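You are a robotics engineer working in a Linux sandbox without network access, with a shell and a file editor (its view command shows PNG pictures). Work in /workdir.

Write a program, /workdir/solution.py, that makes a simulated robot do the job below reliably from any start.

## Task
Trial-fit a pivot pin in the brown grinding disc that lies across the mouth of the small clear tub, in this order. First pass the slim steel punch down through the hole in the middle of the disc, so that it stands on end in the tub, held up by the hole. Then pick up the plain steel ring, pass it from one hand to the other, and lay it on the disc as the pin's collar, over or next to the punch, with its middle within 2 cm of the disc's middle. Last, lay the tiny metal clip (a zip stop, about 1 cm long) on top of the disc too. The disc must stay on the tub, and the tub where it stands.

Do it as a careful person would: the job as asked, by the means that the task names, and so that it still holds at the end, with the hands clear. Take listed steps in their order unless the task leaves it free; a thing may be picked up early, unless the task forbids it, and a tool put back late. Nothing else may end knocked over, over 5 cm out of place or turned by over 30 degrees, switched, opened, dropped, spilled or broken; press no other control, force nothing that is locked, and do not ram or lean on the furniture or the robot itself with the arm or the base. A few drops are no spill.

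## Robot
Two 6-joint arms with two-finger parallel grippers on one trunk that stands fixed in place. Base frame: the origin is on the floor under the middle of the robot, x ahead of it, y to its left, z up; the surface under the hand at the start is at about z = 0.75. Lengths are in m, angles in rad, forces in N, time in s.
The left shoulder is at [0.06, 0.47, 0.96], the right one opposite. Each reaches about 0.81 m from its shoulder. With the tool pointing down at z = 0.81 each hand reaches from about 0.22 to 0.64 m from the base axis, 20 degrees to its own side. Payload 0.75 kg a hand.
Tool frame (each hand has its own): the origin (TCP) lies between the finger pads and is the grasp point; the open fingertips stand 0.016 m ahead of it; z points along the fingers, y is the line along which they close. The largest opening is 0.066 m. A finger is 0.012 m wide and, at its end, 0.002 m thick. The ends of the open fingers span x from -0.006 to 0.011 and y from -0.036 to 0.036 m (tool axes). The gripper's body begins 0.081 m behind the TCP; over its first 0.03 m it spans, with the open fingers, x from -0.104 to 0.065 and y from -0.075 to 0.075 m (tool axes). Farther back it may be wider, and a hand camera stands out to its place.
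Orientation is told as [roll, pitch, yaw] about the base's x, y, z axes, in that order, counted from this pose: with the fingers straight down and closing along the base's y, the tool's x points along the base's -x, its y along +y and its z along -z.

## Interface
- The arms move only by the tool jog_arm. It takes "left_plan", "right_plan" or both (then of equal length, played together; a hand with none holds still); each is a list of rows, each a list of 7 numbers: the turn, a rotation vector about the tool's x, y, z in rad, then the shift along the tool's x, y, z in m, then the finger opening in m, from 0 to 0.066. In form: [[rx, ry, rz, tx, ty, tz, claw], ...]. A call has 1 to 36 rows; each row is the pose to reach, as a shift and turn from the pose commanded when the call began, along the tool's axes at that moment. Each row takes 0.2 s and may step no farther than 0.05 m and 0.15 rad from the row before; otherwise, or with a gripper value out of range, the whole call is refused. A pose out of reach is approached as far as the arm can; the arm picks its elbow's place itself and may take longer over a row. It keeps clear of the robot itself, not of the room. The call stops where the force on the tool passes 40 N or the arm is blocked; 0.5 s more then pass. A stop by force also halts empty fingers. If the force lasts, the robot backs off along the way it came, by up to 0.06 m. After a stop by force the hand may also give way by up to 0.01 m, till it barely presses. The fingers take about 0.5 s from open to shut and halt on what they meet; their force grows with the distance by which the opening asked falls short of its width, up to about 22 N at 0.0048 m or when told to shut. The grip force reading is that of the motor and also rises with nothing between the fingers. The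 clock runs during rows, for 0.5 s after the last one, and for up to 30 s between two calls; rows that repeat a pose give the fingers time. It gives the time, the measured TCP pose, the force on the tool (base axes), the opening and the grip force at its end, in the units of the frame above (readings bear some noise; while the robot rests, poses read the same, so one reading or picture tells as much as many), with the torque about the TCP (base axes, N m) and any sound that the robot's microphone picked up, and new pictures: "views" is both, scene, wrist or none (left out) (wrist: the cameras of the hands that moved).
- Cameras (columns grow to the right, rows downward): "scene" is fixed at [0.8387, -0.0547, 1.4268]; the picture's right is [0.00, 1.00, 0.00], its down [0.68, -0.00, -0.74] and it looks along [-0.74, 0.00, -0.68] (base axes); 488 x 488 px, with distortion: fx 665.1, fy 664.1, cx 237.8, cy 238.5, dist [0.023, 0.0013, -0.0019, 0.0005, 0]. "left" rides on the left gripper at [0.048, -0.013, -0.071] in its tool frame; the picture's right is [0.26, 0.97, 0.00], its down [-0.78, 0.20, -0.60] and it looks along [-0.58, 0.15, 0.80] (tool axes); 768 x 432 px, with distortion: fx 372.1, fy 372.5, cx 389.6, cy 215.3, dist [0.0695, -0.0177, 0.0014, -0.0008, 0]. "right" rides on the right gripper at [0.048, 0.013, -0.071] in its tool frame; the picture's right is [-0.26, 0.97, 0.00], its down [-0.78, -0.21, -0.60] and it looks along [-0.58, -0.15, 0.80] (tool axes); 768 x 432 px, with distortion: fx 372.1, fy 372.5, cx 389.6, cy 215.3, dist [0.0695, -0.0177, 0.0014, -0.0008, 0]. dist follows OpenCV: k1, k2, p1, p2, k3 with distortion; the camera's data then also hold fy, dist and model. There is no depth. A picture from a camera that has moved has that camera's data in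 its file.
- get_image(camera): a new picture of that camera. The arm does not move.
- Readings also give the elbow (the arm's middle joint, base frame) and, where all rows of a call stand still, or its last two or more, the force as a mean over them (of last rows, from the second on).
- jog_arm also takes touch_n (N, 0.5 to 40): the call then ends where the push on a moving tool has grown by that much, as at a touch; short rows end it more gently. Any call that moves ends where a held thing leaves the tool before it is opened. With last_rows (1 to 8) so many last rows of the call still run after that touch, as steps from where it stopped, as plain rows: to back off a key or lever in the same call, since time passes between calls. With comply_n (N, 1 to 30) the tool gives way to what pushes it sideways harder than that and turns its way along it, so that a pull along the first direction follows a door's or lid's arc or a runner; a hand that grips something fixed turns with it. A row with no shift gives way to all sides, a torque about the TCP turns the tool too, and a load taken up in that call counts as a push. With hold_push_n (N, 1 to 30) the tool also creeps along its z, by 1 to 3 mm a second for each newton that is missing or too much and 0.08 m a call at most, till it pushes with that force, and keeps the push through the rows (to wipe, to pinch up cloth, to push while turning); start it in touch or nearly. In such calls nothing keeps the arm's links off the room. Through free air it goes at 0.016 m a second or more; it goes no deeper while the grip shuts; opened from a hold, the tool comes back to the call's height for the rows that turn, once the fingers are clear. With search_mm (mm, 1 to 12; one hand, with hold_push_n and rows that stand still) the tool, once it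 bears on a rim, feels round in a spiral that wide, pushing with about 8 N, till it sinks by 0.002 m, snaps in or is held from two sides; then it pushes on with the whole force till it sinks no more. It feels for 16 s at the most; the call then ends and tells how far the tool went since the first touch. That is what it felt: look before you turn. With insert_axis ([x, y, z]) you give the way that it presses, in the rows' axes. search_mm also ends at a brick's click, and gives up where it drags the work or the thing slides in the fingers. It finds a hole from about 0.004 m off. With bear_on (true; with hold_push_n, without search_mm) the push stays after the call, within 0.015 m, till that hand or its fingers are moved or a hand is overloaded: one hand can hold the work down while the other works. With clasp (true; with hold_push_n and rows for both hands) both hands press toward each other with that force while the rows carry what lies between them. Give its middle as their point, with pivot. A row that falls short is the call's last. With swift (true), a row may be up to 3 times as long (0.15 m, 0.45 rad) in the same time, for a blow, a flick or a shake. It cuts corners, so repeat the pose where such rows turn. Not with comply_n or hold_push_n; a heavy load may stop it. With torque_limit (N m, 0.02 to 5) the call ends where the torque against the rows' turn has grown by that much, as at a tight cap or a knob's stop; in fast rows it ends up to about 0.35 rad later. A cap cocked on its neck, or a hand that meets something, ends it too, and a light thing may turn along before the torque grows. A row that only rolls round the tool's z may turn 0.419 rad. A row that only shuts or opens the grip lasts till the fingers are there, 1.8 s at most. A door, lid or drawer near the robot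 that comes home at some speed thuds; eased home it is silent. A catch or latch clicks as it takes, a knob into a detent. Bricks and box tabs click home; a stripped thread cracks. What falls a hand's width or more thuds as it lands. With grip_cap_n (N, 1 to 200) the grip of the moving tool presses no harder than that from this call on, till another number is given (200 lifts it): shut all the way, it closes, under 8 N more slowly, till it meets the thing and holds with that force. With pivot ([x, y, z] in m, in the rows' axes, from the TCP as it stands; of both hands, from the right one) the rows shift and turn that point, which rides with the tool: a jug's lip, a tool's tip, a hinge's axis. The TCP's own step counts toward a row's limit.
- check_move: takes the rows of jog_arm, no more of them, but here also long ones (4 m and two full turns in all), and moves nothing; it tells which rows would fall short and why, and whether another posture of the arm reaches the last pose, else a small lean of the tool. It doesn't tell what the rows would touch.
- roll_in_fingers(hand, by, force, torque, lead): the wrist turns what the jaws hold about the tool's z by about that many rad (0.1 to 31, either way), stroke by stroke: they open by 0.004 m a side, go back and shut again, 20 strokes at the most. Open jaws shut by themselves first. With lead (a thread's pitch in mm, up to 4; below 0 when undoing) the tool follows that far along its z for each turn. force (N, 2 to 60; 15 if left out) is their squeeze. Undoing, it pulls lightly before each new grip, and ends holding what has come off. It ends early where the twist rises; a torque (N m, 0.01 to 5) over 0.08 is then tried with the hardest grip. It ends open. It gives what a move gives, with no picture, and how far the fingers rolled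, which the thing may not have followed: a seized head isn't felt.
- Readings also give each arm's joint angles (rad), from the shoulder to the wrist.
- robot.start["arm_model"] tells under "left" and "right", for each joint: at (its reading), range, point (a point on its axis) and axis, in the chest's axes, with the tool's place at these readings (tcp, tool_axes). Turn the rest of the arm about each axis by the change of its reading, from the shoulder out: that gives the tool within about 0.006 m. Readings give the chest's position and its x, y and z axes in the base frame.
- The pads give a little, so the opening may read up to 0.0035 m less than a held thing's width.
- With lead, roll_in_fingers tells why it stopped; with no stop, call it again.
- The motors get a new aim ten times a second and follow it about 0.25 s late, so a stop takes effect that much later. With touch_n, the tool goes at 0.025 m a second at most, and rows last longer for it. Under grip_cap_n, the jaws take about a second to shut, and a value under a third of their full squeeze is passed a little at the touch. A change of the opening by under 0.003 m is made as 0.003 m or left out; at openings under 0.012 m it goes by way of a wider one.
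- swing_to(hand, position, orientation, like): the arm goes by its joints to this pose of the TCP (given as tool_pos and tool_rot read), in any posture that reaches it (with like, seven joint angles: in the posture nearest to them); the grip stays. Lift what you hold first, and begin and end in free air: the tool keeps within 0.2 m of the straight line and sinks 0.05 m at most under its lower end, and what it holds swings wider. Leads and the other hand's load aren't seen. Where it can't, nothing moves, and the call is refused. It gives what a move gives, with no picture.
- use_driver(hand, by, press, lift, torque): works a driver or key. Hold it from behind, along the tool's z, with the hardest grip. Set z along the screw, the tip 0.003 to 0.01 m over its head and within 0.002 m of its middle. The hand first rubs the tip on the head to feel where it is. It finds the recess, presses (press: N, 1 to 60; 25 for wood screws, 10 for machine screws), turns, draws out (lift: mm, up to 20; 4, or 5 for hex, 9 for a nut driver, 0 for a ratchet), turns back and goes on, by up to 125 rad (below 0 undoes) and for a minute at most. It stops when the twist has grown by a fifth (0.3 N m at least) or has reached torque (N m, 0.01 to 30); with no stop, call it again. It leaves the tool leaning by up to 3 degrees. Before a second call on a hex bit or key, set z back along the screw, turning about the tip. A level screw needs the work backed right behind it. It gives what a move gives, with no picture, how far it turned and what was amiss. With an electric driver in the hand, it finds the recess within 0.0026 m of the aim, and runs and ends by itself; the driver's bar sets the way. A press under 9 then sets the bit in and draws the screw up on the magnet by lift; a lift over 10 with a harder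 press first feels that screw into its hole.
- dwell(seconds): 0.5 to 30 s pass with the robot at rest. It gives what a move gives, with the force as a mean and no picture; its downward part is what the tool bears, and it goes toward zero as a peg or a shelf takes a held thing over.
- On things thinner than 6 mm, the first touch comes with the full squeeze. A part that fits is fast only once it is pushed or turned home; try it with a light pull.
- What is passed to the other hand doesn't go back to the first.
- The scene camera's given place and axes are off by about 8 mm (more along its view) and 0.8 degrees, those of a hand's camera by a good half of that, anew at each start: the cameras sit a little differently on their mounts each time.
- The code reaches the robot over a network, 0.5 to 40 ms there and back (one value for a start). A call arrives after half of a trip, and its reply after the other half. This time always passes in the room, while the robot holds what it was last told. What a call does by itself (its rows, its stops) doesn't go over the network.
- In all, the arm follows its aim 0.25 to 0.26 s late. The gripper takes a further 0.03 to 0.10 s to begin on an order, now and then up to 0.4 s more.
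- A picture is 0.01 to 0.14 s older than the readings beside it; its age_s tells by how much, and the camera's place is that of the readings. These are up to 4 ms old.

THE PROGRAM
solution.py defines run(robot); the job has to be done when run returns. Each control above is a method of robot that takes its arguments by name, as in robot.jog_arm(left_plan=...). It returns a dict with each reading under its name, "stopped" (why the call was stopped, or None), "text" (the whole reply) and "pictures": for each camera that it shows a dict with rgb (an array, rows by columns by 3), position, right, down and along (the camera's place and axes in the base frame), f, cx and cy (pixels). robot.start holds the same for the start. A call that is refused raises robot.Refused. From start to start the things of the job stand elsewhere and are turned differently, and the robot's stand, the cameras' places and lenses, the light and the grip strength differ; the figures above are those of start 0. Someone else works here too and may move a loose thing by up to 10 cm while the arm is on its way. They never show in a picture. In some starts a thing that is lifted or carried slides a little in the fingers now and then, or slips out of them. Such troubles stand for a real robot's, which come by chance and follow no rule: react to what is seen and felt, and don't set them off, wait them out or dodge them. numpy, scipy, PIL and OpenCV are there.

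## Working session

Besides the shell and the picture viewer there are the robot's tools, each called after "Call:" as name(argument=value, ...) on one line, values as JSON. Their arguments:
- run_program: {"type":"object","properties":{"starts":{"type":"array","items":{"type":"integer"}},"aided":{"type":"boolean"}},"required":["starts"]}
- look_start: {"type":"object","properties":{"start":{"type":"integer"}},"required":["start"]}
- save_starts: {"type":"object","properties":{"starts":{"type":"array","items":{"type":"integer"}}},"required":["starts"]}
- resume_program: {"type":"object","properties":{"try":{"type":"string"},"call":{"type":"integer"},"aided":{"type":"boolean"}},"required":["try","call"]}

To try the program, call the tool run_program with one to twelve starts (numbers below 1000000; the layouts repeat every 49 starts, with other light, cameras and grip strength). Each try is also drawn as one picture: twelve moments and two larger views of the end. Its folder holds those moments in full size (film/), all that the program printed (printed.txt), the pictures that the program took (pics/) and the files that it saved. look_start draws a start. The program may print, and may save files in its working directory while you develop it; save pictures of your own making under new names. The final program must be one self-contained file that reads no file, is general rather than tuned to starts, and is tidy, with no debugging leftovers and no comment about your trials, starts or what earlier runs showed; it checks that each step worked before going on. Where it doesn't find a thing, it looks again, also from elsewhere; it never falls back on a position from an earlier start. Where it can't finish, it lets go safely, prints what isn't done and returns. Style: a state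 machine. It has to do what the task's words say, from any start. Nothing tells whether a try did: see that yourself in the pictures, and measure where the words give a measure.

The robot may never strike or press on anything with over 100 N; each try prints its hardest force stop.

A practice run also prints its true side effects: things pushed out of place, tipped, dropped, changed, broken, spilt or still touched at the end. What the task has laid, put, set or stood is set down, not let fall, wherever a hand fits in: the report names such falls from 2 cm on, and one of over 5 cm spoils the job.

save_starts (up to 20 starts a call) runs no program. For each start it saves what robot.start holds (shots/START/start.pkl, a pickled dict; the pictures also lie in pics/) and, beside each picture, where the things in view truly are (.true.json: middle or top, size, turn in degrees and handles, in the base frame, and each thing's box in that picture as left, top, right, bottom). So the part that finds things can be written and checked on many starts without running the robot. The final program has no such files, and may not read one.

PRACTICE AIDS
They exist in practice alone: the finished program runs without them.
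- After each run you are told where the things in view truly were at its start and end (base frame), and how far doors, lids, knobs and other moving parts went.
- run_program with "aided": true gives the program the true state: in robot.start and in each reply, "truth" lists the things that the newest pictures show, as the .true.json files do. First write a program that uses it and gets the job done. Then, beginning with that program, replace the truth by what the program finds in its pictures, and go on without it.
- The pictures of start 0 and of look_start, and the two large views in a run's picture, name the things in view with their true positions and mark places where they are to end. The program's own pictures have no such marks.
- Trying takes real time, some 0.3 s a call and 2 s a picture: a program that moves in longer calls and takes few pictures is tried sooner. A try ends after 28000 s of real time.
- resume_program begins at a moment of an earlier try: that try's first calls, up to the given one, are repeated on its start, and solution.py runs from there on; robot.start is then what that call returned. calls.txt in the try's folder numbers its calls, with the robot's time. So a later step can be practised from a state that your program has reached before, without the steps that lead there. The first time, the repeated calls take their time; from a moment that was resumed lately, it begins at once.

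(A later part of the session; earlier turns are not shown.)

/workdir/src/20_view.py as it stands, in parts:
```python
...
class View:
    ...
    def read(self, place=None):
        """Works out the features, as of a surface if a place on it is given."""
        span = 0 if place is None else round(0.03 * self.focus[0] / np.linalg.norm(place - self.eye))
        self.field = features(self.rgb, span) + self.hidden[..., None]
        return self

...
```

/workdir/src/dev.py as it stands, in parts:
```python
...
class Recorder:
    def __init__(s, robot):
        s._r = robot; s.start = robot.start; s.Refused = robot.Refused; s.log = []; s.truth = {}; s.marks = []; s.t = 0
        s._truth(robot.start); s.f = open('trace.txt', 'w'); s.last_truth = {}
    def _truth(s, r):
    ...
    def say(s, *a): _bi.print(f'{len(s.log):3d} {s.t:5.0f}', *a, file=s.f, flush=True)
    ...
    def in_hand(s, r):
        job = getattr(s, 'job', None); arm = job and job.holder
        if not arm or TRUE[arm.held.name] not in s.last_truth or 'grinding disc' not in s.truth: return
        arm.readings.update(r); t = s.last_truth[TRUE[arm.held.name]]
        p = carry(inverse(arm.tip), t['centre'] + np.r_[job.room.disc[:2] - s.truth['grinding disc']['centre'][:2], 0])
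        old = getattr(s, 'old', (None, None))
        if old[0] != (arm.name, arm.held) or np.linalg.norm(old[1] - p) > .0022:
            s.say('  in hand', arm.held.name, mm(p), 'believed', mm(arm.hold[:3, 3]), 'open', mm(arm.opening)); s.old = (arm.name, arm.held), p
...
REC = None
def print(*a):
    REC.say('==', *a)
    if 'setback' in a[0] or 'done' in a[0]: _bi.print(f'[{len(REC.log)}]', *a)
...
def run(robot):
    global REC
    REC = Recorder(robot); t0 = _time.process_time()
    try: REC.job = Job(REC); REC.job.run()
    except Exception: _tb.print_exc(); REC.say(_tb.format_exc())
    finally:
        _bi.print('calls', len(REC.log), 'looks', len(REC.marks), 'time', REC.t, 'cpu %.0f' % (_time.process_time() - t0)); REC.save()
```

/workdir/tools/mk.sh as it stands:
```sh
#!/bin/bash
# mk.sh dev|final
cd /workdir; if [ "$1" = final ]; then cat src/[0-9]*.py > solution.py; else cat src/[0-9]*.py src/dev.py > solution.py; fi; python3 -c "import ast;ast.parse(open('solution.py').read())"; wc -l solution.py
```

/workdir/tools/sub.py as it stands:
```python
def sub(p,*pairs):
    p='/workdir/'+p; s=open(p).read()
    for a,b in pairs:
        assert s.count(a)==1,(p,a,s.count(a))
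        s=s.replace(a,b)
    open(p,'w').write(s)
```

Call:
run_program(starts=[2,4,16,8,10,11,12,14], aided=true)

```text
start 2: the program ran to its end; ended at 176 s after 60 calls; force stops 0; side effects: steel punch is still touched; picture: runs/014_start2/film.png
truly, at the start (base frame, m): steel punch middle [0.437, 0.186, 0.754], turned 81.0 degrees; small lidded tub middle [0.499, -0.06, 0.774], turned -90.0 degrees; steel ring middle [0.598, 0.246, 0.752], turned -72.0 degrees; grinding disc middle [0.499, -0.06, 0.8], turned -90.0 degrees; zip stop middle [0.508, -0.221, 0.751], turned -122.0 degrees; lid middle [0.419, -0.47, 0.758], turned -90.0 degrees
truly, at the end (base frame, m): steel punch middle [0.436, 0.188, 0.823], turned 81.0 degrees; small lidded tub middle [0.499, -0.06, 0.774], turned -90.0 degrees; steel ring middle [0.598, 0.246, 0.752], turned -72.0 degrees; grinding disc middle [0.499, -0.06, 0.8], turned -90.0 degrees; zip stop middle [0.508, -0.221, 0.751], turned -122.0 degrees; lid middle [0.419, -0.47, 0.758], turned -90.0 degrees; lid middle [0.569, -0.48, 0.847], turned -90.0 degrees; parts jar middle [0.569, -0.48, 0.797], turned -90.0 degrees
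truly, parts that move: left lid clip turns from 0 (shut) to 100 (open) degrees: -0 at the start, -0 to -0 on the way, -0 at the end
Traceback (most recent call last):
  File "solution.py", line 1713, in run
    try: REC.job = Job(REC); REC.job.run()
                             ~~~~~~~~~~~^^
  File "solution.py", line 1241, in run
    state = self.step(state)
  File "solution.py", line 1252, in step
    return state()
  File "solution.py", line 1276, in fetch_punch
    self.fetch(PUNCH, {arm: 0 for arm in self.arms}, side=1)
    ~~~~~~~~~~^^^^^^^^^^^^^^^^^^^^^^^^^^^^^^^^^^^^^^^^^^^^^^
  File "solution.py", line 1690, in _dev_fetch
    return _fetch(self, shape, arms, side)
  File "solution.py", line 1477, in fetch
    room.withdraw(arm)
    ~~~~~~~~~~~~~^^^^^
  File "solution.py", line 939, in withdraw
    arm.glide(shifted(arm.tip, lacking * Z), 0.006, free=False)
    ~~~~~~~~~^^^^^^^^^^^^^^^^^^^^^^^^^^^^^^^^^^^^^^^^^^^^^^^^^^
  File "solution.py", line 346, in glide
    self.follow(self.line(goal, pace), free)
    ~~~~~~~~~~~^^^^^^^^^^^^^^^^^^^^^^^^^^^^^
  File "solution.py", line 325, in follow
    self.play(commands[1:] + commands[-1:])
    ~~~~~~~~~^^^^^^^^^^^^^^^^^^^^^^^^^^^^^^
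  File "solution.py", line 309, in play
    self.send(rows, command)
    ~~~~~~~~~^^^^^^^^^^^^^^^
  File "solution.py", line 288, in send
    reply = self.robot.jog_arm(**{self.name + "_plan": rows}, grip_cap_n=self.squeeze)
  File "solution.py", line 1626, in call
    if name == 'jog_arm': s.in_hand(r)
                          ~~~~~~~~~^^^
  File "solution.py", line 1635, in in_hand
    if old[0] != (arm.name, arm.held) or np.linalg.norm(old[1] - p) > .0022:
       ~~~^^^
TypeError: 'function' object is not subscriptable
calls 60 looks 20 time 175.7 cpu 8

start 4: the program ran to its end; ended at 182 s after 58 calls; force stops 0; side effects: steel punch is still touched; picture: runs/014_start4/film.png
truly, at the start (base frame, m): steel punch middle [0.375, 0.139, 0.754], turned 146.0 degrees; small lidded tub middle [0.453, -0.11, 0.774], turned -90.0 degrees; steel ring middle [0.474, 0.108, 0.752], turned 74.0 degrees; grinding disc middle [0.453, -0.11, 0.8], turned -90.0 degrees; zip stop middle [0.388, -0.22, 0.751], turned -80.0 degrees; lid middle [0.523, -0.53, 0.847], turned -90.0 degrees; lid middle [0.373, -0.52, 0.758], turned -90.0 degrees; parts jar middle [0.523, -0.53, 0.797], turned -90.0 degrees; left lid clip middle [0.683, -0.388, 0.798], turned to -0.0 degrees (shut 0.0, open 100.0)
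truly, at the end (base frame, m): steel punch middle [0.373, 0.137, 0.822], turned 146.0 degrees; small lidded tub middle [0.453, -0.11, 0.774], turned -90.0 degrees; steel ring middle [0.474, 0.108, 0.752], turned 74.0 degrees; grinding disc middle [0.453, -0.11, 0.8], turned -90.0 degrees; zip stop middle [0.388, -0.22, 0.751], turned -80.0 degrees; lid middle [0.523, -0.53, 0.847], turned -90.0 degrees; lid middle [0.373, -0.52, 0.758], turned -90.0 degrees; parts jar middle [0.523, -0.53, 0.797], turned -90.0 degrees; lid middle [0.683, -0.475, 0.809], turned -90.0 degrees; left lid clip middle [0.683, -0.388, 0.798], turned to -0.0 degrees (shut 0.0, open 100.0)
truly, parts that move: left lid clip turns from 0 (shut) to 100 (open) degrees: -0 at the start, -0 to -0 on the way, -0 at the end
Traceback (most recent call last):
  File "solution.py", line 1713, in run
    try: REC.job = Job(REC); REC.job.run()
                             ~~~~~~~~~~~^^
  File "solution.py", line 1241, in run
    state = self.step(state)
  File "solution.py", line 1252, in step
    return state()
  File "solution.py", line 1276, in fetch_punch
    self.fetch(PUNCH, {arm: 0 for arm in self.arms}, side=1)
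    ~~~~~~~~~~^^^^^^^^^^^^^^^^^^^^^^^^^^^^^^^^^^^^^^^^^^^^^^
  File "solution.py", line 1690, in _dev_fetch
    return _fetch(self, shape, arms, side)
  File "solution.py", line 1477, in fetch
    room.withdraw(arm)
    ~~~~~~~~~~~~~^^^^^
  File "solution.py", line 939, in withdraw
    arm.glide(shifted(arm.tip, lacking * Z), 0.006, free=False)
    ~~~~~~~~~^^^^^^^^^^^^^^^^^^^^^^^^^^^^^^^^^^^^^^^^^^^^^^^^^^
  File "solution.py", line 346, in glide
    self.follow(self.line(goal, pace), free)
    ~~~~~~~~~~~^^^^^^^^^^^^^^^^^^^^^^^^^^^^^
  File "solution.py", line 325, in follow
    self.play(commands[1:] + commands[-1:])
    ~~~~~~~~~^^^^^^^^^^^^^^^^^^^^^^^^^^^^^^
  File "solution.py", line 309, in play
    self.send(rows, command)
    ~~~~~~~~~^^^^^^^^^^^^^^^
  File "solution.py", line 288, in send
    reply = self.robot.jog_arm(**{self.name + "_plan": rows}, grip_cap_n=self.squeeze)
  File "solution.py", line 1626, in call
    if name == 'jog_arm': s.in_hand(r)
                          ~~~~~~~~~^^^
  File "solution.py", line 1635, in in_hand
    if old[0] != (arm.name, arm.held) or np.linalg.norm(old[1] - p) > .0022:
       ~~~^^^
TypeError: 'function' object is not subscriptable
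calls 58 looks 20 time 181.9 cpu 8

start 16: the program ran to its end; ended at 155 s after 57 calls; force stops 0; side effects: steel punch is still touched; picture: runs/014_start16/film.png
truly, at the start (base frame, m): steel punch middle [0.408, 0.235, 0.754], turned 51.0 degrees; small lidded tub middle [0.373, -0.06, 0.774], turned -90.0 degrees; steel ring middle [0.49, 0.135, 0.752], turned 61.0 degrees; grinding disc middle [0.373, -0.06, 0.8], turned -90.0 degrees; zip stop middle [0.465, -0.356, 0.751], turned -175.0 degrees; lid middle [0.443, -0.48, 0.847], turned -90.0 degrees; left lid clip middle [0.603, -0.338, 0.798], turned to -0.0 degrees (shut 0.0, open 100.0)
truly, at the end (base frame, m): steel punch middle [0.408, 0.237, 0.823], turned 51.0 degrees; small lidded tub middle [0.373, -0.06, 0.774], turned -90.0 degrees; steel ring middle [0.49, 0.135, 0.752], turned 61.0 degrees; grinding disc middle [0.373, -0.06, 0.8], turned -90.0 degrees; zip stop middle [0.465, -0.356, 0.751], turned -175.0 degrees; lid middle [0.443, -0.48, 0.847], turned -90.0 degrees; lid middle [0.293, -0.47, 0.758], turned -90.0 degrees; parts jar middle [0.443, -0.48, 0.797], turned -90.0 degrees; lid middle [0.603, -0.425, 0.809], turned -90.0 degrees; left lid clip middle [0.603, -0.338, 0.798], turned to -0.0 degrees (shut 0.0, open 100.0); clip-lid box middle [0.603, -0.425, 0.78], turned -90.0 degrees; right lid clip middle [0.603, -0.512, 0.798], turned to -0.0 degrees (shut 0.0, open 100.0)
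truly, parts that move: left lid clip turns from 0 (shut) to 100 (open) degrees: -0 at the start, -0 to -0 on the way, -0 at the end; right lid clip turns from 0 (shut) to 100 (open) degrees: -0 at the start, -0 to -0 on the way, -0 at the end
Traceback (most recent call last):
  File "solution.py", line 1713, in run
    try: REC.job = Job(REC); REC.job.run()
                             ~~~~~~~~~~~^^
  File "solution.py", line 1241, in run
    state = self.step(state)
  File "solution.py", line 1252, in step
    return state()
  File "solution.py", line 1276, in fetch_punch
    self.fetch(PUNCH, {arm: 0 for arm in self.arms}, side=1)
    ~~~~~~~~~~^^^^^^^^^^^^^^^^^^^^^^^^^^^^^^^^^^^^^^^^^^^^^^
  File "solution.py", line 1690, in _dev_fetch
    return _fetch(self, shape, arms, side)
  File "solution.py", line 1477, in fetch
    room.withdraw(arm)
    ~~~~~~~~~~~~~^^^^^
  File "solution.py", line 939, in withdraw
    arm.glide(shifted(arm.tip, lacking * Z), 0.006, free=False)
    ~~~~~~~~~^^^^^^^^^^^^^^^^^^^^^^^^^^^^^^^^^^^^^^^^^^^^^^^^^^
  File "solution.py", line 346, in glide
    self.follow(self.line(goal, pace), free)
    ~~~~~~~~~~~^^^^^^^^^^^^^^^^^^^^^^^^^^^^^
  File "solution.py", line 325, in follow
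    self.play(commands[1:] + commands[-1:])
    ~~~~~~~~~^^^^^^^^^^^^^^^^^^^^^^^^^^^^^^
  File "solution.py", line 309, in play
    self.send(rows, command)
    ~~~~~~~~~^^^^^^^^^^^^^^^
  File "solution.py", line 288, in send
    reply = self.robot.jog_arm(**{self.name + "_plan": rows}, grip_cap_n=self.squeeze)
  File "solution.py", line 1626, in call
    if name == 'jog_arm': s.in_hand(r)
                          ~~~~~~~~~^^^
  File "solution.py", line 1635, in in_hand
    if old[0] != (arm.name, arm.held) or np.linalg.norm(old[1] - p) > .0022:
       ~~~^^^
TypeError: 'function' object is not subscriptable
calls 57 looks 20 time 155.4 cpu 7

start 8: the program ran to its end; ended at 174 s after 60 calls; force stops 0; side effects: steel punch is still touched; picture: runs/014_start8/film.png
truly, at the start (base frame, m): steel punch middle [0.483, 0.165, 0.754], turned 177.0 degrees; small lidded tub middle [0.418, -0.06, 0.774], turned -90.0 degrees; steel ring middle [0.571, 0.17, 0.752], turned -139.0 degrees; grinding disc middle [0.418, -0.06, 0.8], turned -90.0 degrees; zip stop middle [0.51, -0.358, 0.751], turned -132.0 degrees; lid middle [0.488, -0.48, 0.847], turned -90.0 degrees; lid middle [0.338, -0.47, 0.758], turned -90.0 degrees; parts jar middle [0.488, -0.48, 0.797], turned -90.0 degrees; left lid clip middle [0.648, -0.338, 0.798], turned to -0.0 degrees (shut 0.0, open 100.0); lid middle [0.648, -0.425, 0.809], turned -90.0 degrees; clip-lid box middle [0.648, -0.425, 0.78], turned -90.0 degrees
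truly, at the end (base frame, m): steel punch middle [0.484, 0.163, 0.823], turned 178.0 degrees; small lidded tub middle [0.418, -0.06, 0.774], turned -90.0 degrees; steel ring middle [0.571, 0.17, 0.752], turned -139.0 degrees; grinding disc middle [0.418, -0.06, 0.8], turned -90.0 degrees; zip stop middle [0.51, -0.358, 0.751], turned -132.0 degrees; lid middle [0.488, -0.48, 0.847], turned -90.0 degrees; lid middle [0.338, -0.47, 0.758], turned -90.0 degrees; parts jar middle [0.488, -0.48, 0.797], turned -90.0 degrees; lid middle [0.648, -0.425, 0.809], turned -90.0 degrees; left lid clip middle [0.648, -0.338, 0.798], turned to -0.0 degrees (shut 0.0, open 100.0); right lid clip middle [0.648, -0.512, 0.798], turned to -0.0 degrees (shut 0.0, open 100.0); clip-lid box middle [0.648, -0.425, 0.78], turned -90.0 degrees; open gusset bag middle [0.79, -0.11, 0.778]
truly, parts that move: left lid clip turns from 0 (shut) to 100 (open) degrees: -0 at the start, -0 to -0 on the way, -0 at the end; right lid clip turns from 0 (shut) to 100 (open) degrees: -0 at the start, -0 to -0 on the way, -0 at the end
Traceback (most recent call last):
  File "solution.py", line 1713, in run
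    try: REC.job = Job(REC); REC.job.run()
                             ~~~~~~~~~~~^^
  File "solution.py", line 1241, in run
    state = self.step(state)
  File "solution.py", line 1252, in step
    return state()
  File "solution.py", line 1276, in fetch_punch
    self.fetch(PUNCH, {arm: 0 for arm in self.arms}, side=1)
    ~~~~~~~~~~^^^^^^^^^^^^^^^^^^^^^^^^^^^^^^^^^^^^^^^^^^^^^^
  File "solution.py", line 1690, in _dev_fetch
    return _fetch(self, shape, arms, side)
  File "solution.py", line 1477, in fetch
    room.withdraw(arm)
    ~~~~~~~~~~~~~^^^^^
  File "solution.py", line 939, in withdraw
    arm.glide(shifted(arm.tip, lacking * Z), 0.006, free=False)
    ~~~~~~~~~^^^^^^^^^^^^^^^^^^^^^^^^^^^^^^^^^^^^^^^^^^^^^^^^^^
  File "solution.py", line 346, in glide
    self.follow(self.line(goal, pace), free)
    ~~~~~~~~~~~^^^^^^^^^^^^^^^^^^^^^^^^^^^^^
  File "solution.py", line 325, in follow
    self.play(commands[1:] + commands[-1:])
    ~~~~~~~~~^^^^^^^^^^^^^^^^^^^^^^^^^^^^^^
  File "solution.py", line 309, in play
    self.send(rows, command)
    ~~~~~~~~~^^^^^^^^^^^^^^^
  File "solution.py", line 288, in send
    reply = self.robot.jog_arm(**{self.name + "_plan": rows}, grip_cap_n=self.squeeze)
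  File "solution.py", line 1626, in call
    if name == 'jog_arm': s.in_hand(r)
                          ~~~~~~~~~^^^
  File "solution.py", line 1635, in in_hand
    if old[0] != (arm.name, arm.held) or np.linalg.norm(old[1] - p) > .0022:
       ~~~^^^
TypeError: 'function' object is not subscriptable
calls 60 looks 20 time 173.7 cpu 8

start 10: the program ran to its end; ended at 165 s after 62 calls; force stops 0; side effects: steel punch is still touched; picture: runs/014_start10/film.png
truly, at the start (base frame, m): steel punch middle [0.48, 0.126, 0.754], turned 20.0 degrees; small lidded tub middle [0.449, -0.01, 0.774], turned -90.0 degrees; steel ring middle [0.559, 0.236, 0.752], turned -68.0 degrees; grinding disc middle [0.449, -0.01, 0.8], turned -90.0 degrees; zip stop middle [0.35, -0.157, 0.751], turned 67.0 degrees; lid middle [0.369, -0.42, 0.758], turned -90.0 degrees; lid middle [0.519, -0.43, 0.847], turned -90.0 degrees; parts jar middle [0.519, -0.43, 0.797], turned -90.0 degrees; left lid clip middle [0.679, -0.288, 0.798], turned to -0.0 degrees (shut 0.0, open 100.0); open gusset bag middle [0.74, -0.06, 0.778]
truly, at the end (base frame, m): steel punch middle [0.48, 0.126, 0.824], turned 19.0 degrees; small lidded tub middle [0.449, -0.01, 0.774], turned -90.0 degrees; steel ring middle [0.559, 0.236, 0.752], turned -68.0 degrees; grinding disc middle [0.449, -0.01, 0.8], turned -90.0 degrees; zip stop middle [0.35, -0.157, 0.751], turned 67.0 degrees; lid middle [0.519, -0.43, 0.847], turned -90.0 degrees; lid middle [0.369, -0.42, 0.758], turned -90.0 degrees; parts jar middle [0.519, -0.43, 0.797], turned -90.0 degrees; open gusset bag middle [0.74, -0.06, 0.778]; open gusset bag middle [0.74, -0.17, 0.778]; lid middle [0.679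, -0.375, 0.809], turned -90.0 degrees; right lid clip middle [0.679, -0.462, 0.798], turned to -0.0 degrees (shut 0.0, open 100.0)
truly, parts that move: left lid clip turns from 0 (shut) to 100 (open) degrees: -0 at the start, -0 to -0 on the way, -0 at the end; right lid clip turns from 0 (shut) to 100 (open) degrees: -0 at the start, -0 to -0 on the way, -0 at the end
Traceback (most recent call last):
  File "solution.py", line 1713, in run
    try: REC.job = Job(REC); REC.job.run()
                             ~~~~~~~~~~~^^
  File "solution.py", line 1241, in run
    state = self.step(state)
  File "solution.py", line 1252, in step
    return state()
  File "solution.py", line 1276, in fetch_punch
    self.fetch(PUNCH, {arm: 0 for arm in self.arms}, side=1)
    ~~~~~~~~~~^^^^^^^^^^^^^^^^^^^^^^^^^^^^^^^^^^^^^^^^^^^^^^
  File "solution.py", line 1690, in _dev_fetch
    return _fetch(self, shape, arms, side)
  File "solution.py", line 1477, in fetch
    room.withdraw(arm)
    ~~~~~~~~~~~~~^^^^^
  File "solution.py", line 939, in withdraw
    arm.glide(shifted(arm.tip, lacking * Z), 0.006, free=False)
    ~~~~~~~~~^^^^^^^^^^^^^^^^^^^^^^^^^^^^^^^^^^^^^^^^^^^^^^^^^^
  File "solution.py", line 346, in glide
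    self.follow(self.line(goal, pace), free)
    ~~~~~~~~~~~^^^^^^^^^^^^^^^^^^^^^^^^^^^^^
  File "solution.py", line 325, in follow
    self.play(commands[1:] + commands[-1:])
    ~~~~~~~~~^^^^^^^^^^^^^^^^^^^^^^^^^^^^^^
  File "solution.py", line 309, in play
    self.send(rows, command)
    ~~~~~~~~~^^^^^^^^^^^^^^^
  File "solution.py", line 288, in send
    reply = self.robot.jog_arm(**{self.name + "_plan": rows}, grip_cap_n=self.squeeze)
  File "solution.py", line 1626, in call
    if name == 'jog_arm': s.in_hand(r)
                          ~~~~~~~~~^^^
  File "solution.py", line 1635, in in_hand
    if old[0] != (arm.name, arm.held) or np.linalg.norm(old[1] - p) > .0022:
       ~~~^^^
TypeError: 'function' object is not subscriptable
calls 62 looks 20 time 164.7 cpu 7

start 11: the program ran to its end; ended at 187 s after 60 calls; force stops 0; side effects: steel punch is still touched; picture: runs/014_start11/film.png
truly, at the start (base frame, m): steel punch middle [0.36, 0.063, 0.754], turned -66.0 degrees; small lidded tub middle [0.448, -0.06, 0.774], turned -90.0 degrees; steel ring middle [0.515, 0.096, 0.752], turned -147.0 degrees; grinding disc middle [0.448, -0.06, 0.8], turned -90.0 degrees; zip stop middle [0.573, -0.309, 0.751], turned -1.0 degrees; lid middle [0.518, -0.48, 0.847], turned -90.0 degrees; lid middle [0.368, -0.47, 0.758], turned -90.0 degrees
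truly, at the end (base frame, m): steel punch middle [0.364, 0.065, 0.825], turned -75.0 degrees; small lidded tub middle [0.448, -0.06, 0.774], turned -90.0 degrees; steel ring middle [0.515, 0.096, 0.752], turned -147.0 degrees; grinding disc middle [0.448, -0.06, 0.8], turned -90.0 degrees; zip stop middle [0.573, -0.309, 0.751], turned -1.0 degrees; open gusset bag middle [0.74, -0.11, 0.778]; open gusset bag middle [0.74, -0.22, 0.778]
truly, parts that move: left lid clip turns from 0 (shut) to 100 (open) degrees: -0 at the start, -0 to -0 on the way, -0 at the end
Traceback (most recent call last):
  File "solution.py", line 1713, in run
    try: REC.job = Job(REC); REC.job.run()
                             ~~~~~~~~~~~^^
  File "solution.py", line 1241, in run
    state = self.step(state)
  File "solution.py", line 1252, in step
    return state()
  File "solution.py", line 1276, in fetch_punch
    self.fetch(PUNCH, {arm: 0 for arm in self.arms}, side=1)
    ~~~~~~~~~~^^^^^^^^^^^^^^^^^^^^^^^^^^^^^^^^^^^^^^^^^^^^^^
  File "solution.py", line 1690, in _dev_fetch
    return _fetch(self, shape, arms, side)
  File "solution.py", line 1477, in fetch
    room.withdraw(arm)
    ~~~~~~~~~~~~~^^^^^
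  File "solution.py", line 939, in withdraw
    arm.glide(shifted(arm.tip, lacking * Z), 0.006, free=False)
    ~~~~~~~~~^^^^^^^^^^^^^^^^^^^^^^^^^^^^^^^^^^^^^^^^^^^^^^^^^^
  File "solution.py", line 346, in glide
    self.follow(self.line(goal, pace), free)
    ~~~~~~~~~~~^^^^^^^^^^^^^^^^^^^^^^^^^^^^^
  File "solution.py", line 325, in follow
    self.play(commands[1:] + commands[-1:])
    ~~~~~~~~~^^^^^^^^^^^^^^^^^^^^^^^^^^^^^^
  File "solution.py", line 309, in play
    self.send(rows, command)
    ~~~~~~~~~^^^^^^^^^^^^^^^
  File "solution.py", line 288, in send
    reply = self.robot.jog_arm(**{self.name + "_plan": rows}, grip_cap_n=self.squeeze)
  File "solution.py", line 1626, in call
    if name == 'jog_arm': s.in_hand(r)
                          ~~~~~~~~~^^^
  File "solution.py", line 1635, in in_hand
    if old[0] != (arm.name, arm.held) or np.linalg.norm(old[1] - p) > .0022:
       ~~~^^^
TypeError: 'function' object is not subscriptable
calls 60 looks 20 time 187.3 cpu 9

start 12: the program ran to its end; ended at 170 s after 61 calls; force stops 0; side effects: steel punch is still touched; picture: runs/014_start12/film.png
truly, at the start (base frame, m): steel punch middle [0.416, 0.164, 0.754], turned -97.0 degrees; small lidded tub middle [0.41, -0.092, 0.774], turned -90.0 degrees; steel ring middle [0.466, 0.071, 0.752], turned 38.0 degrees; grinding disc middle [0.41, -0.092, 0.8], turned -90.0 degrees; zip stop middle [0.35, -0.249, 0.751], turned -162.0 degrees; lid middle [0.48, -0.512, 0.847], turned -90.0 degrees; lid middle [0.33, -0.502, 0.758], turned -90.0 degrees; left lid clip middle [0.64, -0.37, 0.798], turned to -0.0 degrees (shut 0.0, open 100.0); parts jar middle [0.48, -0.512, 0.797], turned -90.0 degrees
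truly, at the end (base frame, m): steel punch middle [0.415, 0.165, 0.823], turned -98.0 degrees; small lidded tub middle [0.41, -0.092, 0.774], turned -90.0 degrees; steel ring middle [0.466, 0.071, 0.752], turned 38.0 degrees; grinding disc middle [0.41, -0.092, 0.8], turned -90.0 degrees; zip stop middle [0.35, -0.249, 0.751], turned -162.0 degrees; lid middle [0.48, -0.512, 0.847], turned -90.0 degrees; lid middle [0.33, -0.502, 0.758], turned -90.0 degrees; parts jar middle [0.48, -0.512, 0.797], turned -90.0 degrees; lid middle [0.64, -0.457, 0.809], turned -90.0 degrees; left lid clip middle [0.64, -0.37, 0.798], turned to -0.0 degrees (shut 0.0, open 100.0); open gusset bag middle [0.74, -0.11, 0.778]; clip-lid box middle [0.64, -0.457, 0.78], turned -90.0 degrees; right lid clip middle [0.64, -0.544, 0.798], turned to -0.0 degrees (shut 0.0, open 100.0)
truly, parts that move: left lid clip turns from 0 (shut) to 100 (open) degrees: -0 at the start, -0 to -0 on the way, -0 at the end; right lid clip turns from 0 (shut) to 100 (open) degrees: -0 at the start, -0 to -0 on the way, -0 at the end
Traceback (most recent call last):
  File "solution.py", line 1713, in run
    try: REC.job = Job(REC); REC.job.run()
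                             ~~~~~~~~~~~^^
  File "solution.py", line 1241, in run
    state = self.step(state)
  File "solution.py", line 1252, in step
    return state()
  File "solution.py", line 1276, in fetch_punch
    self.fetch(PUNCH, {arm: 0 for arm in self.arms}, side=1)
    ~~~~~~~~~~^^^^^^^^^^^^^^^^^^^^^^^^^^^^^^^^^^^^^^^^^^^^^^
  File "solution.py", line 1690, in _dev_fetch
    return _fetch(self, shape, arms, side)
  File "solution.py", line 1477, in fetch
    room.withdraw(arm)
    ~~~~~~~~~~~~~^^^^^
  File "solution.py", line 939, in withdraw
    arm.glide(shifted(arm.tip, lacking * Z), 0.006, free=False)
    ~~~~~~~~~^^^^^^^^^^^^^^^^^^^^^^^^^^^^^^^^^^^^^^^^^^^^^^^^^^
  File "solution.py", line 346, in glide
    self.follow(self.line(goal, pace), free)
    ~~~~~~~~~~~^^^^^^^^^^^^^^^^^^^^^^^^^^^^^
  File "solution.py", line 325, in follow
    self.play(commands[1:] + commands[-1:])
    ~~~~~~~~~^^^^^^^^^^^^^^^^^^^^^^^^^^^^^^
  File "solution.py", line 309, in play
    self.send(rows, command)
    ~~~~~~~~~^^^^^^^^^^^^^^^
  File "solution.py", line 288, in send
    reply = self.robot.jog_arm(**{self.name + "_plan": rows}, grip_cap_n=self.squeeze)
  File "solution.py", line 1626, in call
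    if name == 'jog_arm': s.in_hand(r)
                          ~~~~~~~~~^^^
  File "solution.py", line 1635, in in_hand
    if old[0] != (arm.name, arm.held) or np.linalg.norm(old[1] - p) > .0022:
       ~~~^^^
TypeError: 'function' object is not subscriptable
calls 61 looks 20 time 169.6 cpu 8

start 14: the program ran to its end; ended at 161 s after 58 calls; force stops 0; side effects: steel punch is still touched; picture: runs/014_start14/film.png
truly, at the start (base frame, m): steel punch middle [0.411, 0.165, 0.754], turned -113.0 degrees; small lidded tub middle [0.434, -0.06, 0.774], turned -90.0 degrees; steel ring middle [0.587, 0.146, 0.752], turned 130.0 degrees; grinding disc middle [0.434, -0.06, 0.8], turned -90.0 degrees; zip stop middle [0.471, -0.26, 0.751], turned -100.0 degrees; lid middle [0.504, -0.48, 0.847], turned -90.0 degrees; left lid clip middle [0.664, -0.338, 0.798], turned to -0.0 degrees (shut 0.0, open 100.0); lid middle [0.354, -0.47, 0.758], turned -90.0 degrees; parts jar middle [0.504, -0.48, 0.797], turned -90.0 degrees; lid middle [0.664, -0.425, 0.809], turned -90.0 degrees; clip-lid box middle [0.664, -0.425, 0.78], turned -90.0 degrees
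truly, at the end (base frame, m): steel punch middle [0.411, 0.165, 0.826], turned -114.0 degrees; small lidded tub middle [0.434, -0.06, 0.774], turned -90.0 degrees; steel ring middle [0.587, 0.146, 0.752], turned 130.0 degrees; grinding disc middle [0.434, -0.06, 0.8], turned -90.0 degrees; zip stop middle [0.471, -0.26, 0.751], turned -100.0 degrees; lid middle [0.504, -0.48, 0.847], turned -90.0 degrees; lid middle [0.354, -0.47, 0.758], turned -90.0 degrees; parts jar middle [0.504, -0.48, 0.797], turned -90.0 degrees; lid middle [0.664, -0.425, 0.809], turned -90.0 degrees; left lid clip middle [0.664, -0.338, 0.798], turned to -0.0 degrees (shut 0.0, open 100.0); right lid clip middle [0.664, -0.512, 0.798], turned to -0.0 degrees (shut 0.0, open 100.0); clip-lid box middle [0.664, -0.425, 0.78], turned -90.0 degrees
truly, parts that move: left lid clip turns from 0 (shut) to 100 (open) degrees: -0 at the start, -0 to -0 on the way, -0 at the end; right lid clip turns from 0 (shut) to 100 (open) degrees: -0 at the start, -0 to -0 on the way, -0 at the end
Traceback (most recent call last):
  File "solution.py", line 1713, in run
    try: REC.job = Job(REC); REC.job.run()
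                             ~~~~~~~~~~~^^
  File "solution.py", line 1241, in run
    state = self.step(state)
  File "solution.py", line 1252, in step
    return state()
  File "solution.py", line 1276, in fetch_punch
    self.fetch(PUNCH, {arm: 0 for arm in self.arms}, side=1)
    ~~~~~~~~~~^^^^^^^^^^^^^^^^^^^^^^^^^^^^^^^^^^^^^^^^^^^^^^
  File "solution.py", line 1690, in _dev_fetch
    return _fetch(self, shape, arms, side)
  File "solution.py", line 1477, in fetch
    room.withdraw(arm)
    ~~~~~~~~~~~~~^^^^^
  File "solution.py", line 939, in withdraw
    arm.glide(shifted(arm.tip, lacking * Z), 0.006, free=False)
    ~~~~~~~~~^^^^^^^^^^^^^^^^^^^^^^^^^^^^^^^^^^^^^^^^^^^^^^^^^^
  File "solution.py", line 346, in glide
    self.follow(self.line(goal, pace), free)
    ~~~~~~~~~~~^^^^^^^^^^^^^^^^^^^^^^^^^^^^^
  File "solution.py", line 325, in follow
    self.play(commands[1:] + commands[-1:])
    ~~~~~~~~~^^^^^^^^^^^^^^^^^^^^^^^^^^^^^^
  File "solution.py", line 309, in play
    self.send(rows, command)
    ~~~~~~~~~^^^^^^^^^^^^^^^
  File "solution.py", line 288, in send
    reply = self.robot.jog_arm(**{self.name + "_plan": rows}, grip_cap_n=self.squeeze)
  File "solution.py", line 1626, in call
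    if name == 'jog_arm': s.in_hand(r)
                          ~~~~~~~~~^^^
  File "solution.py", line 1635, in in_hand
    if old[0] != (arm.name, arm.held) or np.linalg.norm(old[1] - p) > .0022:
       ~~~^^^
TypeError: 'function' object is not subscriptable
calls 58 looks 19 time 161.1 cpu 7
```

```bash
cd /workdir && python3 - <<'E'
exec(open('tools/sub.py').read())
sub('src/dev.py',("s.marks = []; s.t = 0\n","s.marks = []; s.t = 0; s.job = None; s.old = None, None\n"),
("job = getattr(s, 'job', None); arm","job = s.job; arm"),("old = getattr(s, 'old', (None, None))","old = s.old"),
("except Exception: _tb.print_exc(); REC.say(_tb.format_exc())","except Exception as e: _bi.print('CRASH', repr(e)); REC.say(_tb.format_exc())"))
E
rm -rf runs/014_*; tools/mk.sh dev; df -h /workdir | tail -1; du -sh runs
```

```text
1716 solution.py
/dev/vda        252G  4.0G   78G   5% /
2.5G	runs
```

Call:
run_program(starts=[4,16], aided=true)

```text
start 4: the program ran to its end; ended at 534 s after 191 calls; force stops 0; side effects: none; picture: runs/015_start4/film.png
truly, at the start (base frame, m): steel punch middle [0.375, 0.139, 0.754], turned 146.0 degrees; small lidded tub middle [0.453, -0.11, 0.774], turned -90.0 degrees; steel ring middle [0.474, 0.108, 0.752], turned 74.0 degrees; grinding disc middle [0.453, -0.11, 0.8], turned -90.0 degrees; zip stop middle [0.388, -0.22, 0.751], turned -80.0 degrees; lid middle [0.523, -0.53, 0.847], turned -90.0 degrees; lid middle [0.373, -0.52, 0.758], turned -90.0 degrees; parts jar middle [0.523, -0.53, 0.797], turned -90.0 degrees; left lid clip middle [0.683, -0.388, 0.798], turned to -0.0 degrees (shut 0.0, open 100.0)
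truly, at the end (base frame, m): steel punch middle [0.454, -0.108, 0.786], turned 35.0 degrees; small lidded tub middle [0.453, -0.11, 0.774], turned -90.0 degrees; steel ring middle [0.457, -0.106, 0.804], turned -131.0 degrees; grinding disc middle [0.453, -0.11, 0.8], turned -90.0 degrees; zip stop middle [0.424, -0.11, 0.803], turned -18.0 degrees; lid middle [0.523, -0.53, 0.847], turned -90.0 degrees; lid middle [0.373, -0.52, 0.758], turned -90.0 degrees; parts jar middle [0.523, -0.53, 0.797], turned -90.0 degrees; lid middle [0.683, -0.475, 0.809], turned -90.0 degrees; left lid clip middle [0.683, -0.388, 0.798], turned to -0.0 degrees (shut 0.0, open 100.0)
truly, parts that move: left lid clip turns from 0 (shut) to 100 (open) degrees: -0 at the start, -0 to -0 on the way, -0 at the end
[191] all done
calls 191 looks 46 time 534.2 cpu 41

start 16: the program ran to its end; ended at 539 s after 193 calls; force stops 0; side effects: none; picture: runs/015_start16/film.png
truly, at the start (base frame, m): steel punch middle [0.408, 0.235, 0.754], turned 51.0 degrees; small lidded tub middle [0.373, -0.06, 0.774], turned -90.0 degrees; steel ring middle [0.49, 0.135, 0.752], turned 61.0 degrees; grinding disc middle [0.373, -0.06, 0.8], turned -90.0 degrees; zip stop middle [0.465, -0.356, 0.751], turned -175.0 degrees; lid middle [0.443, -0.48, 0.847], turned -90.0 degrees; left lid clip middle [0.603, -0.338, 0.798], turned to -0.0 degrees (shut 0.0, open 100.0)
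truly, at the end (base frame, m): steel punch middle [0.375, -0.059, 0.786], turned 7.0 degrees; small lidded tub middle [0.373, -0.06, 0.774], turned -90.0 degrees; steel ring middle [0.379, -0.058, 0.804], turned -11.0 degrees; grinding disc middle [0.373, -0.06, 0.8], turned -90.0 degrees; zip stop middle [0.343, -0.06, 0.803], turned 3.0 degrees; lid middle [0.443, -0.48, 0.847], turned -90.0 degrees; lid middle [0.293, -0.47, 0.758], turned -90.0 degrees; parts jar middle [0.443, -0.48, 0.797], turned -90.0 degrees; lid middle [0.603, -0.425, 0.809], turned -90.0 degrees; left lid clip middle [0.603, -0.338, 0.798], turned to -0.0 degrees (shut 0.0, open 100.0); clip-lid box middle [0.603, -0.425, 0.78], turned -90.0 degrees; right lid clip middle [0.603, -0.512, 0.798], turned to -0.0 degrees (shut 0.0, open 100.0)
truly, parts that move: left lid clip turns from 0 (shut) to 100 (open) degrees: -0 at the start, -0 to -0 on the way, -0 at the end; right lid clip turns from 0 (shut) to 100 (open) degrees: -0 at the start, -0 to -0 on the way, -0 at the end; stapler arm turns from 0 (shut) to 9 (open) degrees: -0 at the start, -0 to -0 on the way, -0 at the end
[193] all done
calls 193 looks 49 time 539.2 cpu 45
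```

```bash
cd /workdir && for s in 4 16; do grep -E "==|in hand|shut|TRUTH|line_up|pass_ring" runs/015_start$s/trace.txt | cut -c1-150; done
```

```text
  0     0 == prepare
 43   135 == fetch punch
 60   180   shut left 6.7 tip [352.6 156.  754.2] drift [0.4 1.  0.2]
 61   183   in hand punch [26.8 -1.2  7.8] believed [23.9  0.   7.6] open 6.7
 61   183 == fit punch
 62   190   in hand punch [26.7  0.6  5.4] believed [23.9  0.   7.6] open 6.7
 68   206   line_up punch 0.38 at [ 455.7 -106.9  847.7] moved [ 0.8  0.6 -2.4] [ 0.   0.2 -0.2] err [1.7 2.1 1.7]
 77   222 TRUTH steel punch [0.452, -0.11, 0.823] -> [0.451, -0.11, 0.79] 26.0 90
 78   223 TRUTH steel punch [0.451, -0.11, 0.79] -> [0.454, -0.109, 0.786] 23.0 93
 80   227 == inspect
 86   246 == fetch ring
103   289 TRUTH steel ring [0.474, 0.108, 0.752] -> [0.476, 0.108, 0.752] 74.0 0
103   289   shut left 22.2 tip [475.7 109.  752.8] drift [ 0.2 -0.4 -0.2]
104   293   in hand ring [-1.7 -2.1  0.7] believed [-1.9  0.   1.1] open 22.2
104   293 == pass ring
112   314   pass_ring ring 0.56 at [509.4 -48.5 893. ] moved [-0.3 -0.9 -0.9] [-0.   0.2  0. ] err [ 0.4  1.5 -0. ]
120   328   shut right 22.0 tip [508.3 -42.4 893.2] drift [ 0.  -0.2  0.1]
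121   329   in hand ring [ 0.7 -0.4 -5.3] believed [ 0.4  0.  -6.6] open 22.0
123   334 == lay ring
134   371   line_up ring 0.38 at [ 456.9 -105.4  837. ] moved [-0.8  1.   2.2] [-0.1  1.  -0. ] err [ 0.9  0.6 -0. ]
139   381 TRUTH steel ring [0.457, -0.105, 0.811] -> [0.457, -0.106, 0.804] -131.0 180
141   385 == inspect
150   414 == fetch clip
169   472   shut right 4.0 tip [ 391.1 -218.   751.3] drift [ 0.4 -0.2  0.1]
170   476   in hand clip [-0.7  1.1 -0.8] believed [ 0.1  0.  -0.2] open 4.0
170   476 == lay clip
176   488   in hand clip [ 0.8 -0.9 -0.7] believed [ 0.1  0.  -0.2] open 4.0
179   493 TRUTH zip stop [0.424, -0.11, 0.807] -> [0.424, -0.11, 0.803] -18.0 0
181   497 == inspect
189   522 == finish
191   534 == all done
  0     0 == prepare
 43   121 == fetch punch
 56   152 TRUTH steel punch [0.408, 0.235, 0.754] -> [0.407, 0.237, 0.754] 51.0 17
 56   152   shut left 6.7 tip [418.5 257.7 753.5] drift [-0.1 -0.   0.1]
 57   156   in hand punch [22.6 -1.8  8.7] believed [22.5  0.   8.2] open 6.7
 57   156 == fit punch
 58   164   in hand punch [23.6  0.6 10.5] believed [22.5  0.   8.2] open 6.7
 65   183   line_up punch 0.38 at [369.7 -59.9 847.6] moved [2.4 0.1 1.8] [-0.  -6.3  0. ] err [-2.3  1.1 -0.4]
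 72   197 TRUTH steel punch [0.373, -0.06, 0.823] -> [0.371, -0.059, 0.791] 15.0 91
 73   199 TRUTH steel punch [0.371, -0.059, 0.791] -> [0.375, -0.059, 0.786] 7.0 95
 75   204 == inspect
 81   223 == fetch ring
 96   259   shut left 21.6 tip [486.4 138.  751.2] drift [-0.7  0.6 -0.3]
 97   263   in hand ring [ 0.7  0.3 -0.9] believed [ 0.3  0.  -0.4] open 21.6
 97   263 == pass ring
106   291   pass_ring ring 0.56 at [507.2 -46.8 894.4] moved [-0.2  0.4 -1.4] [0.6 0.2 0. ] err [-1.8  2.2  1.4]
117   309   shut right 22.1 tip [506.6 -38.7 895.9] drift [0.1 0.2 0.6]
118   310   in hand ring [-2.2 -0.1 -8.5] believed [-1.7  0.  -8. ] open 22.1
120   315 == lay ring
123   331   in hand ring [-0.4  0.2 -6.3] believed [-1.7  0.  -8. ] open 22.1
129   349   line_up ring 0.41 at [376.8 -56.3 842.7] moved [-0.5 -0.4  1.5] [-1.4 -1.7 -0. ] err [-2.2  0.7 -0.3]
134   359 TRUTH steel ring [0.379, -0.058, 0.814] -> [0.379, -0.058, 0.804] -11.0 180
136   363 == inspect
146   397 == fetch clip
169   460   shut right 4.1 tip [ 465.  -354.1  751.8] drift [0.3 0.  0.3]
170   464   in hand clip [ 1.3 -0.3 -0.1] believed [0.4 0.  0.3] open 4.1
170   464 == lay clip
178   483 TRUTH zip stop [0.343, -0.06, 0.807] -> [0.343, -0.06, 0.803] 3.0 0
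180   487 == inspect
191   527 == finish
193   539 == all done
```

```bash
cd /workdir; ls; ls runs | tail -30; wc -l src/*.py; cat tools/mk.sh
```

```text
exp
pics
runs
shots
solution.py
src
start0
tools
view
005_start1
006_start3
006_start4
006_start5
006_start6
006_start7
007_start0
008_start0
008_start30
009_start0
010_start2
010_start23
010_start30
010_start5
011_start0
011_start1
011_start13
011_start9
012_start2
012_start3
012_start4
012_start5
012_start6
012_start7
013_start16
013_start17
013_start33
013_start4
015_start16
015_start4
  405 src/10_base.py
  270 src/20_view.py
  145 src/25_shapes.py
  151 src/30_room.py
  193 src/40_eyes.py
  435 src/50_job.py
  117 src/dev.py
 1716 total
#!/bin/bash
# mk.sh dev|final
cd /workdir; if [ "$1" = final ]; then cat src/[0-9]*.py > solution.py; else cat src/[0-9]*.py src/dev.py > solution.py; fi; python3 -c "import ast;ast.parse(open('solution.py').read())"; wc -l solution.py
```

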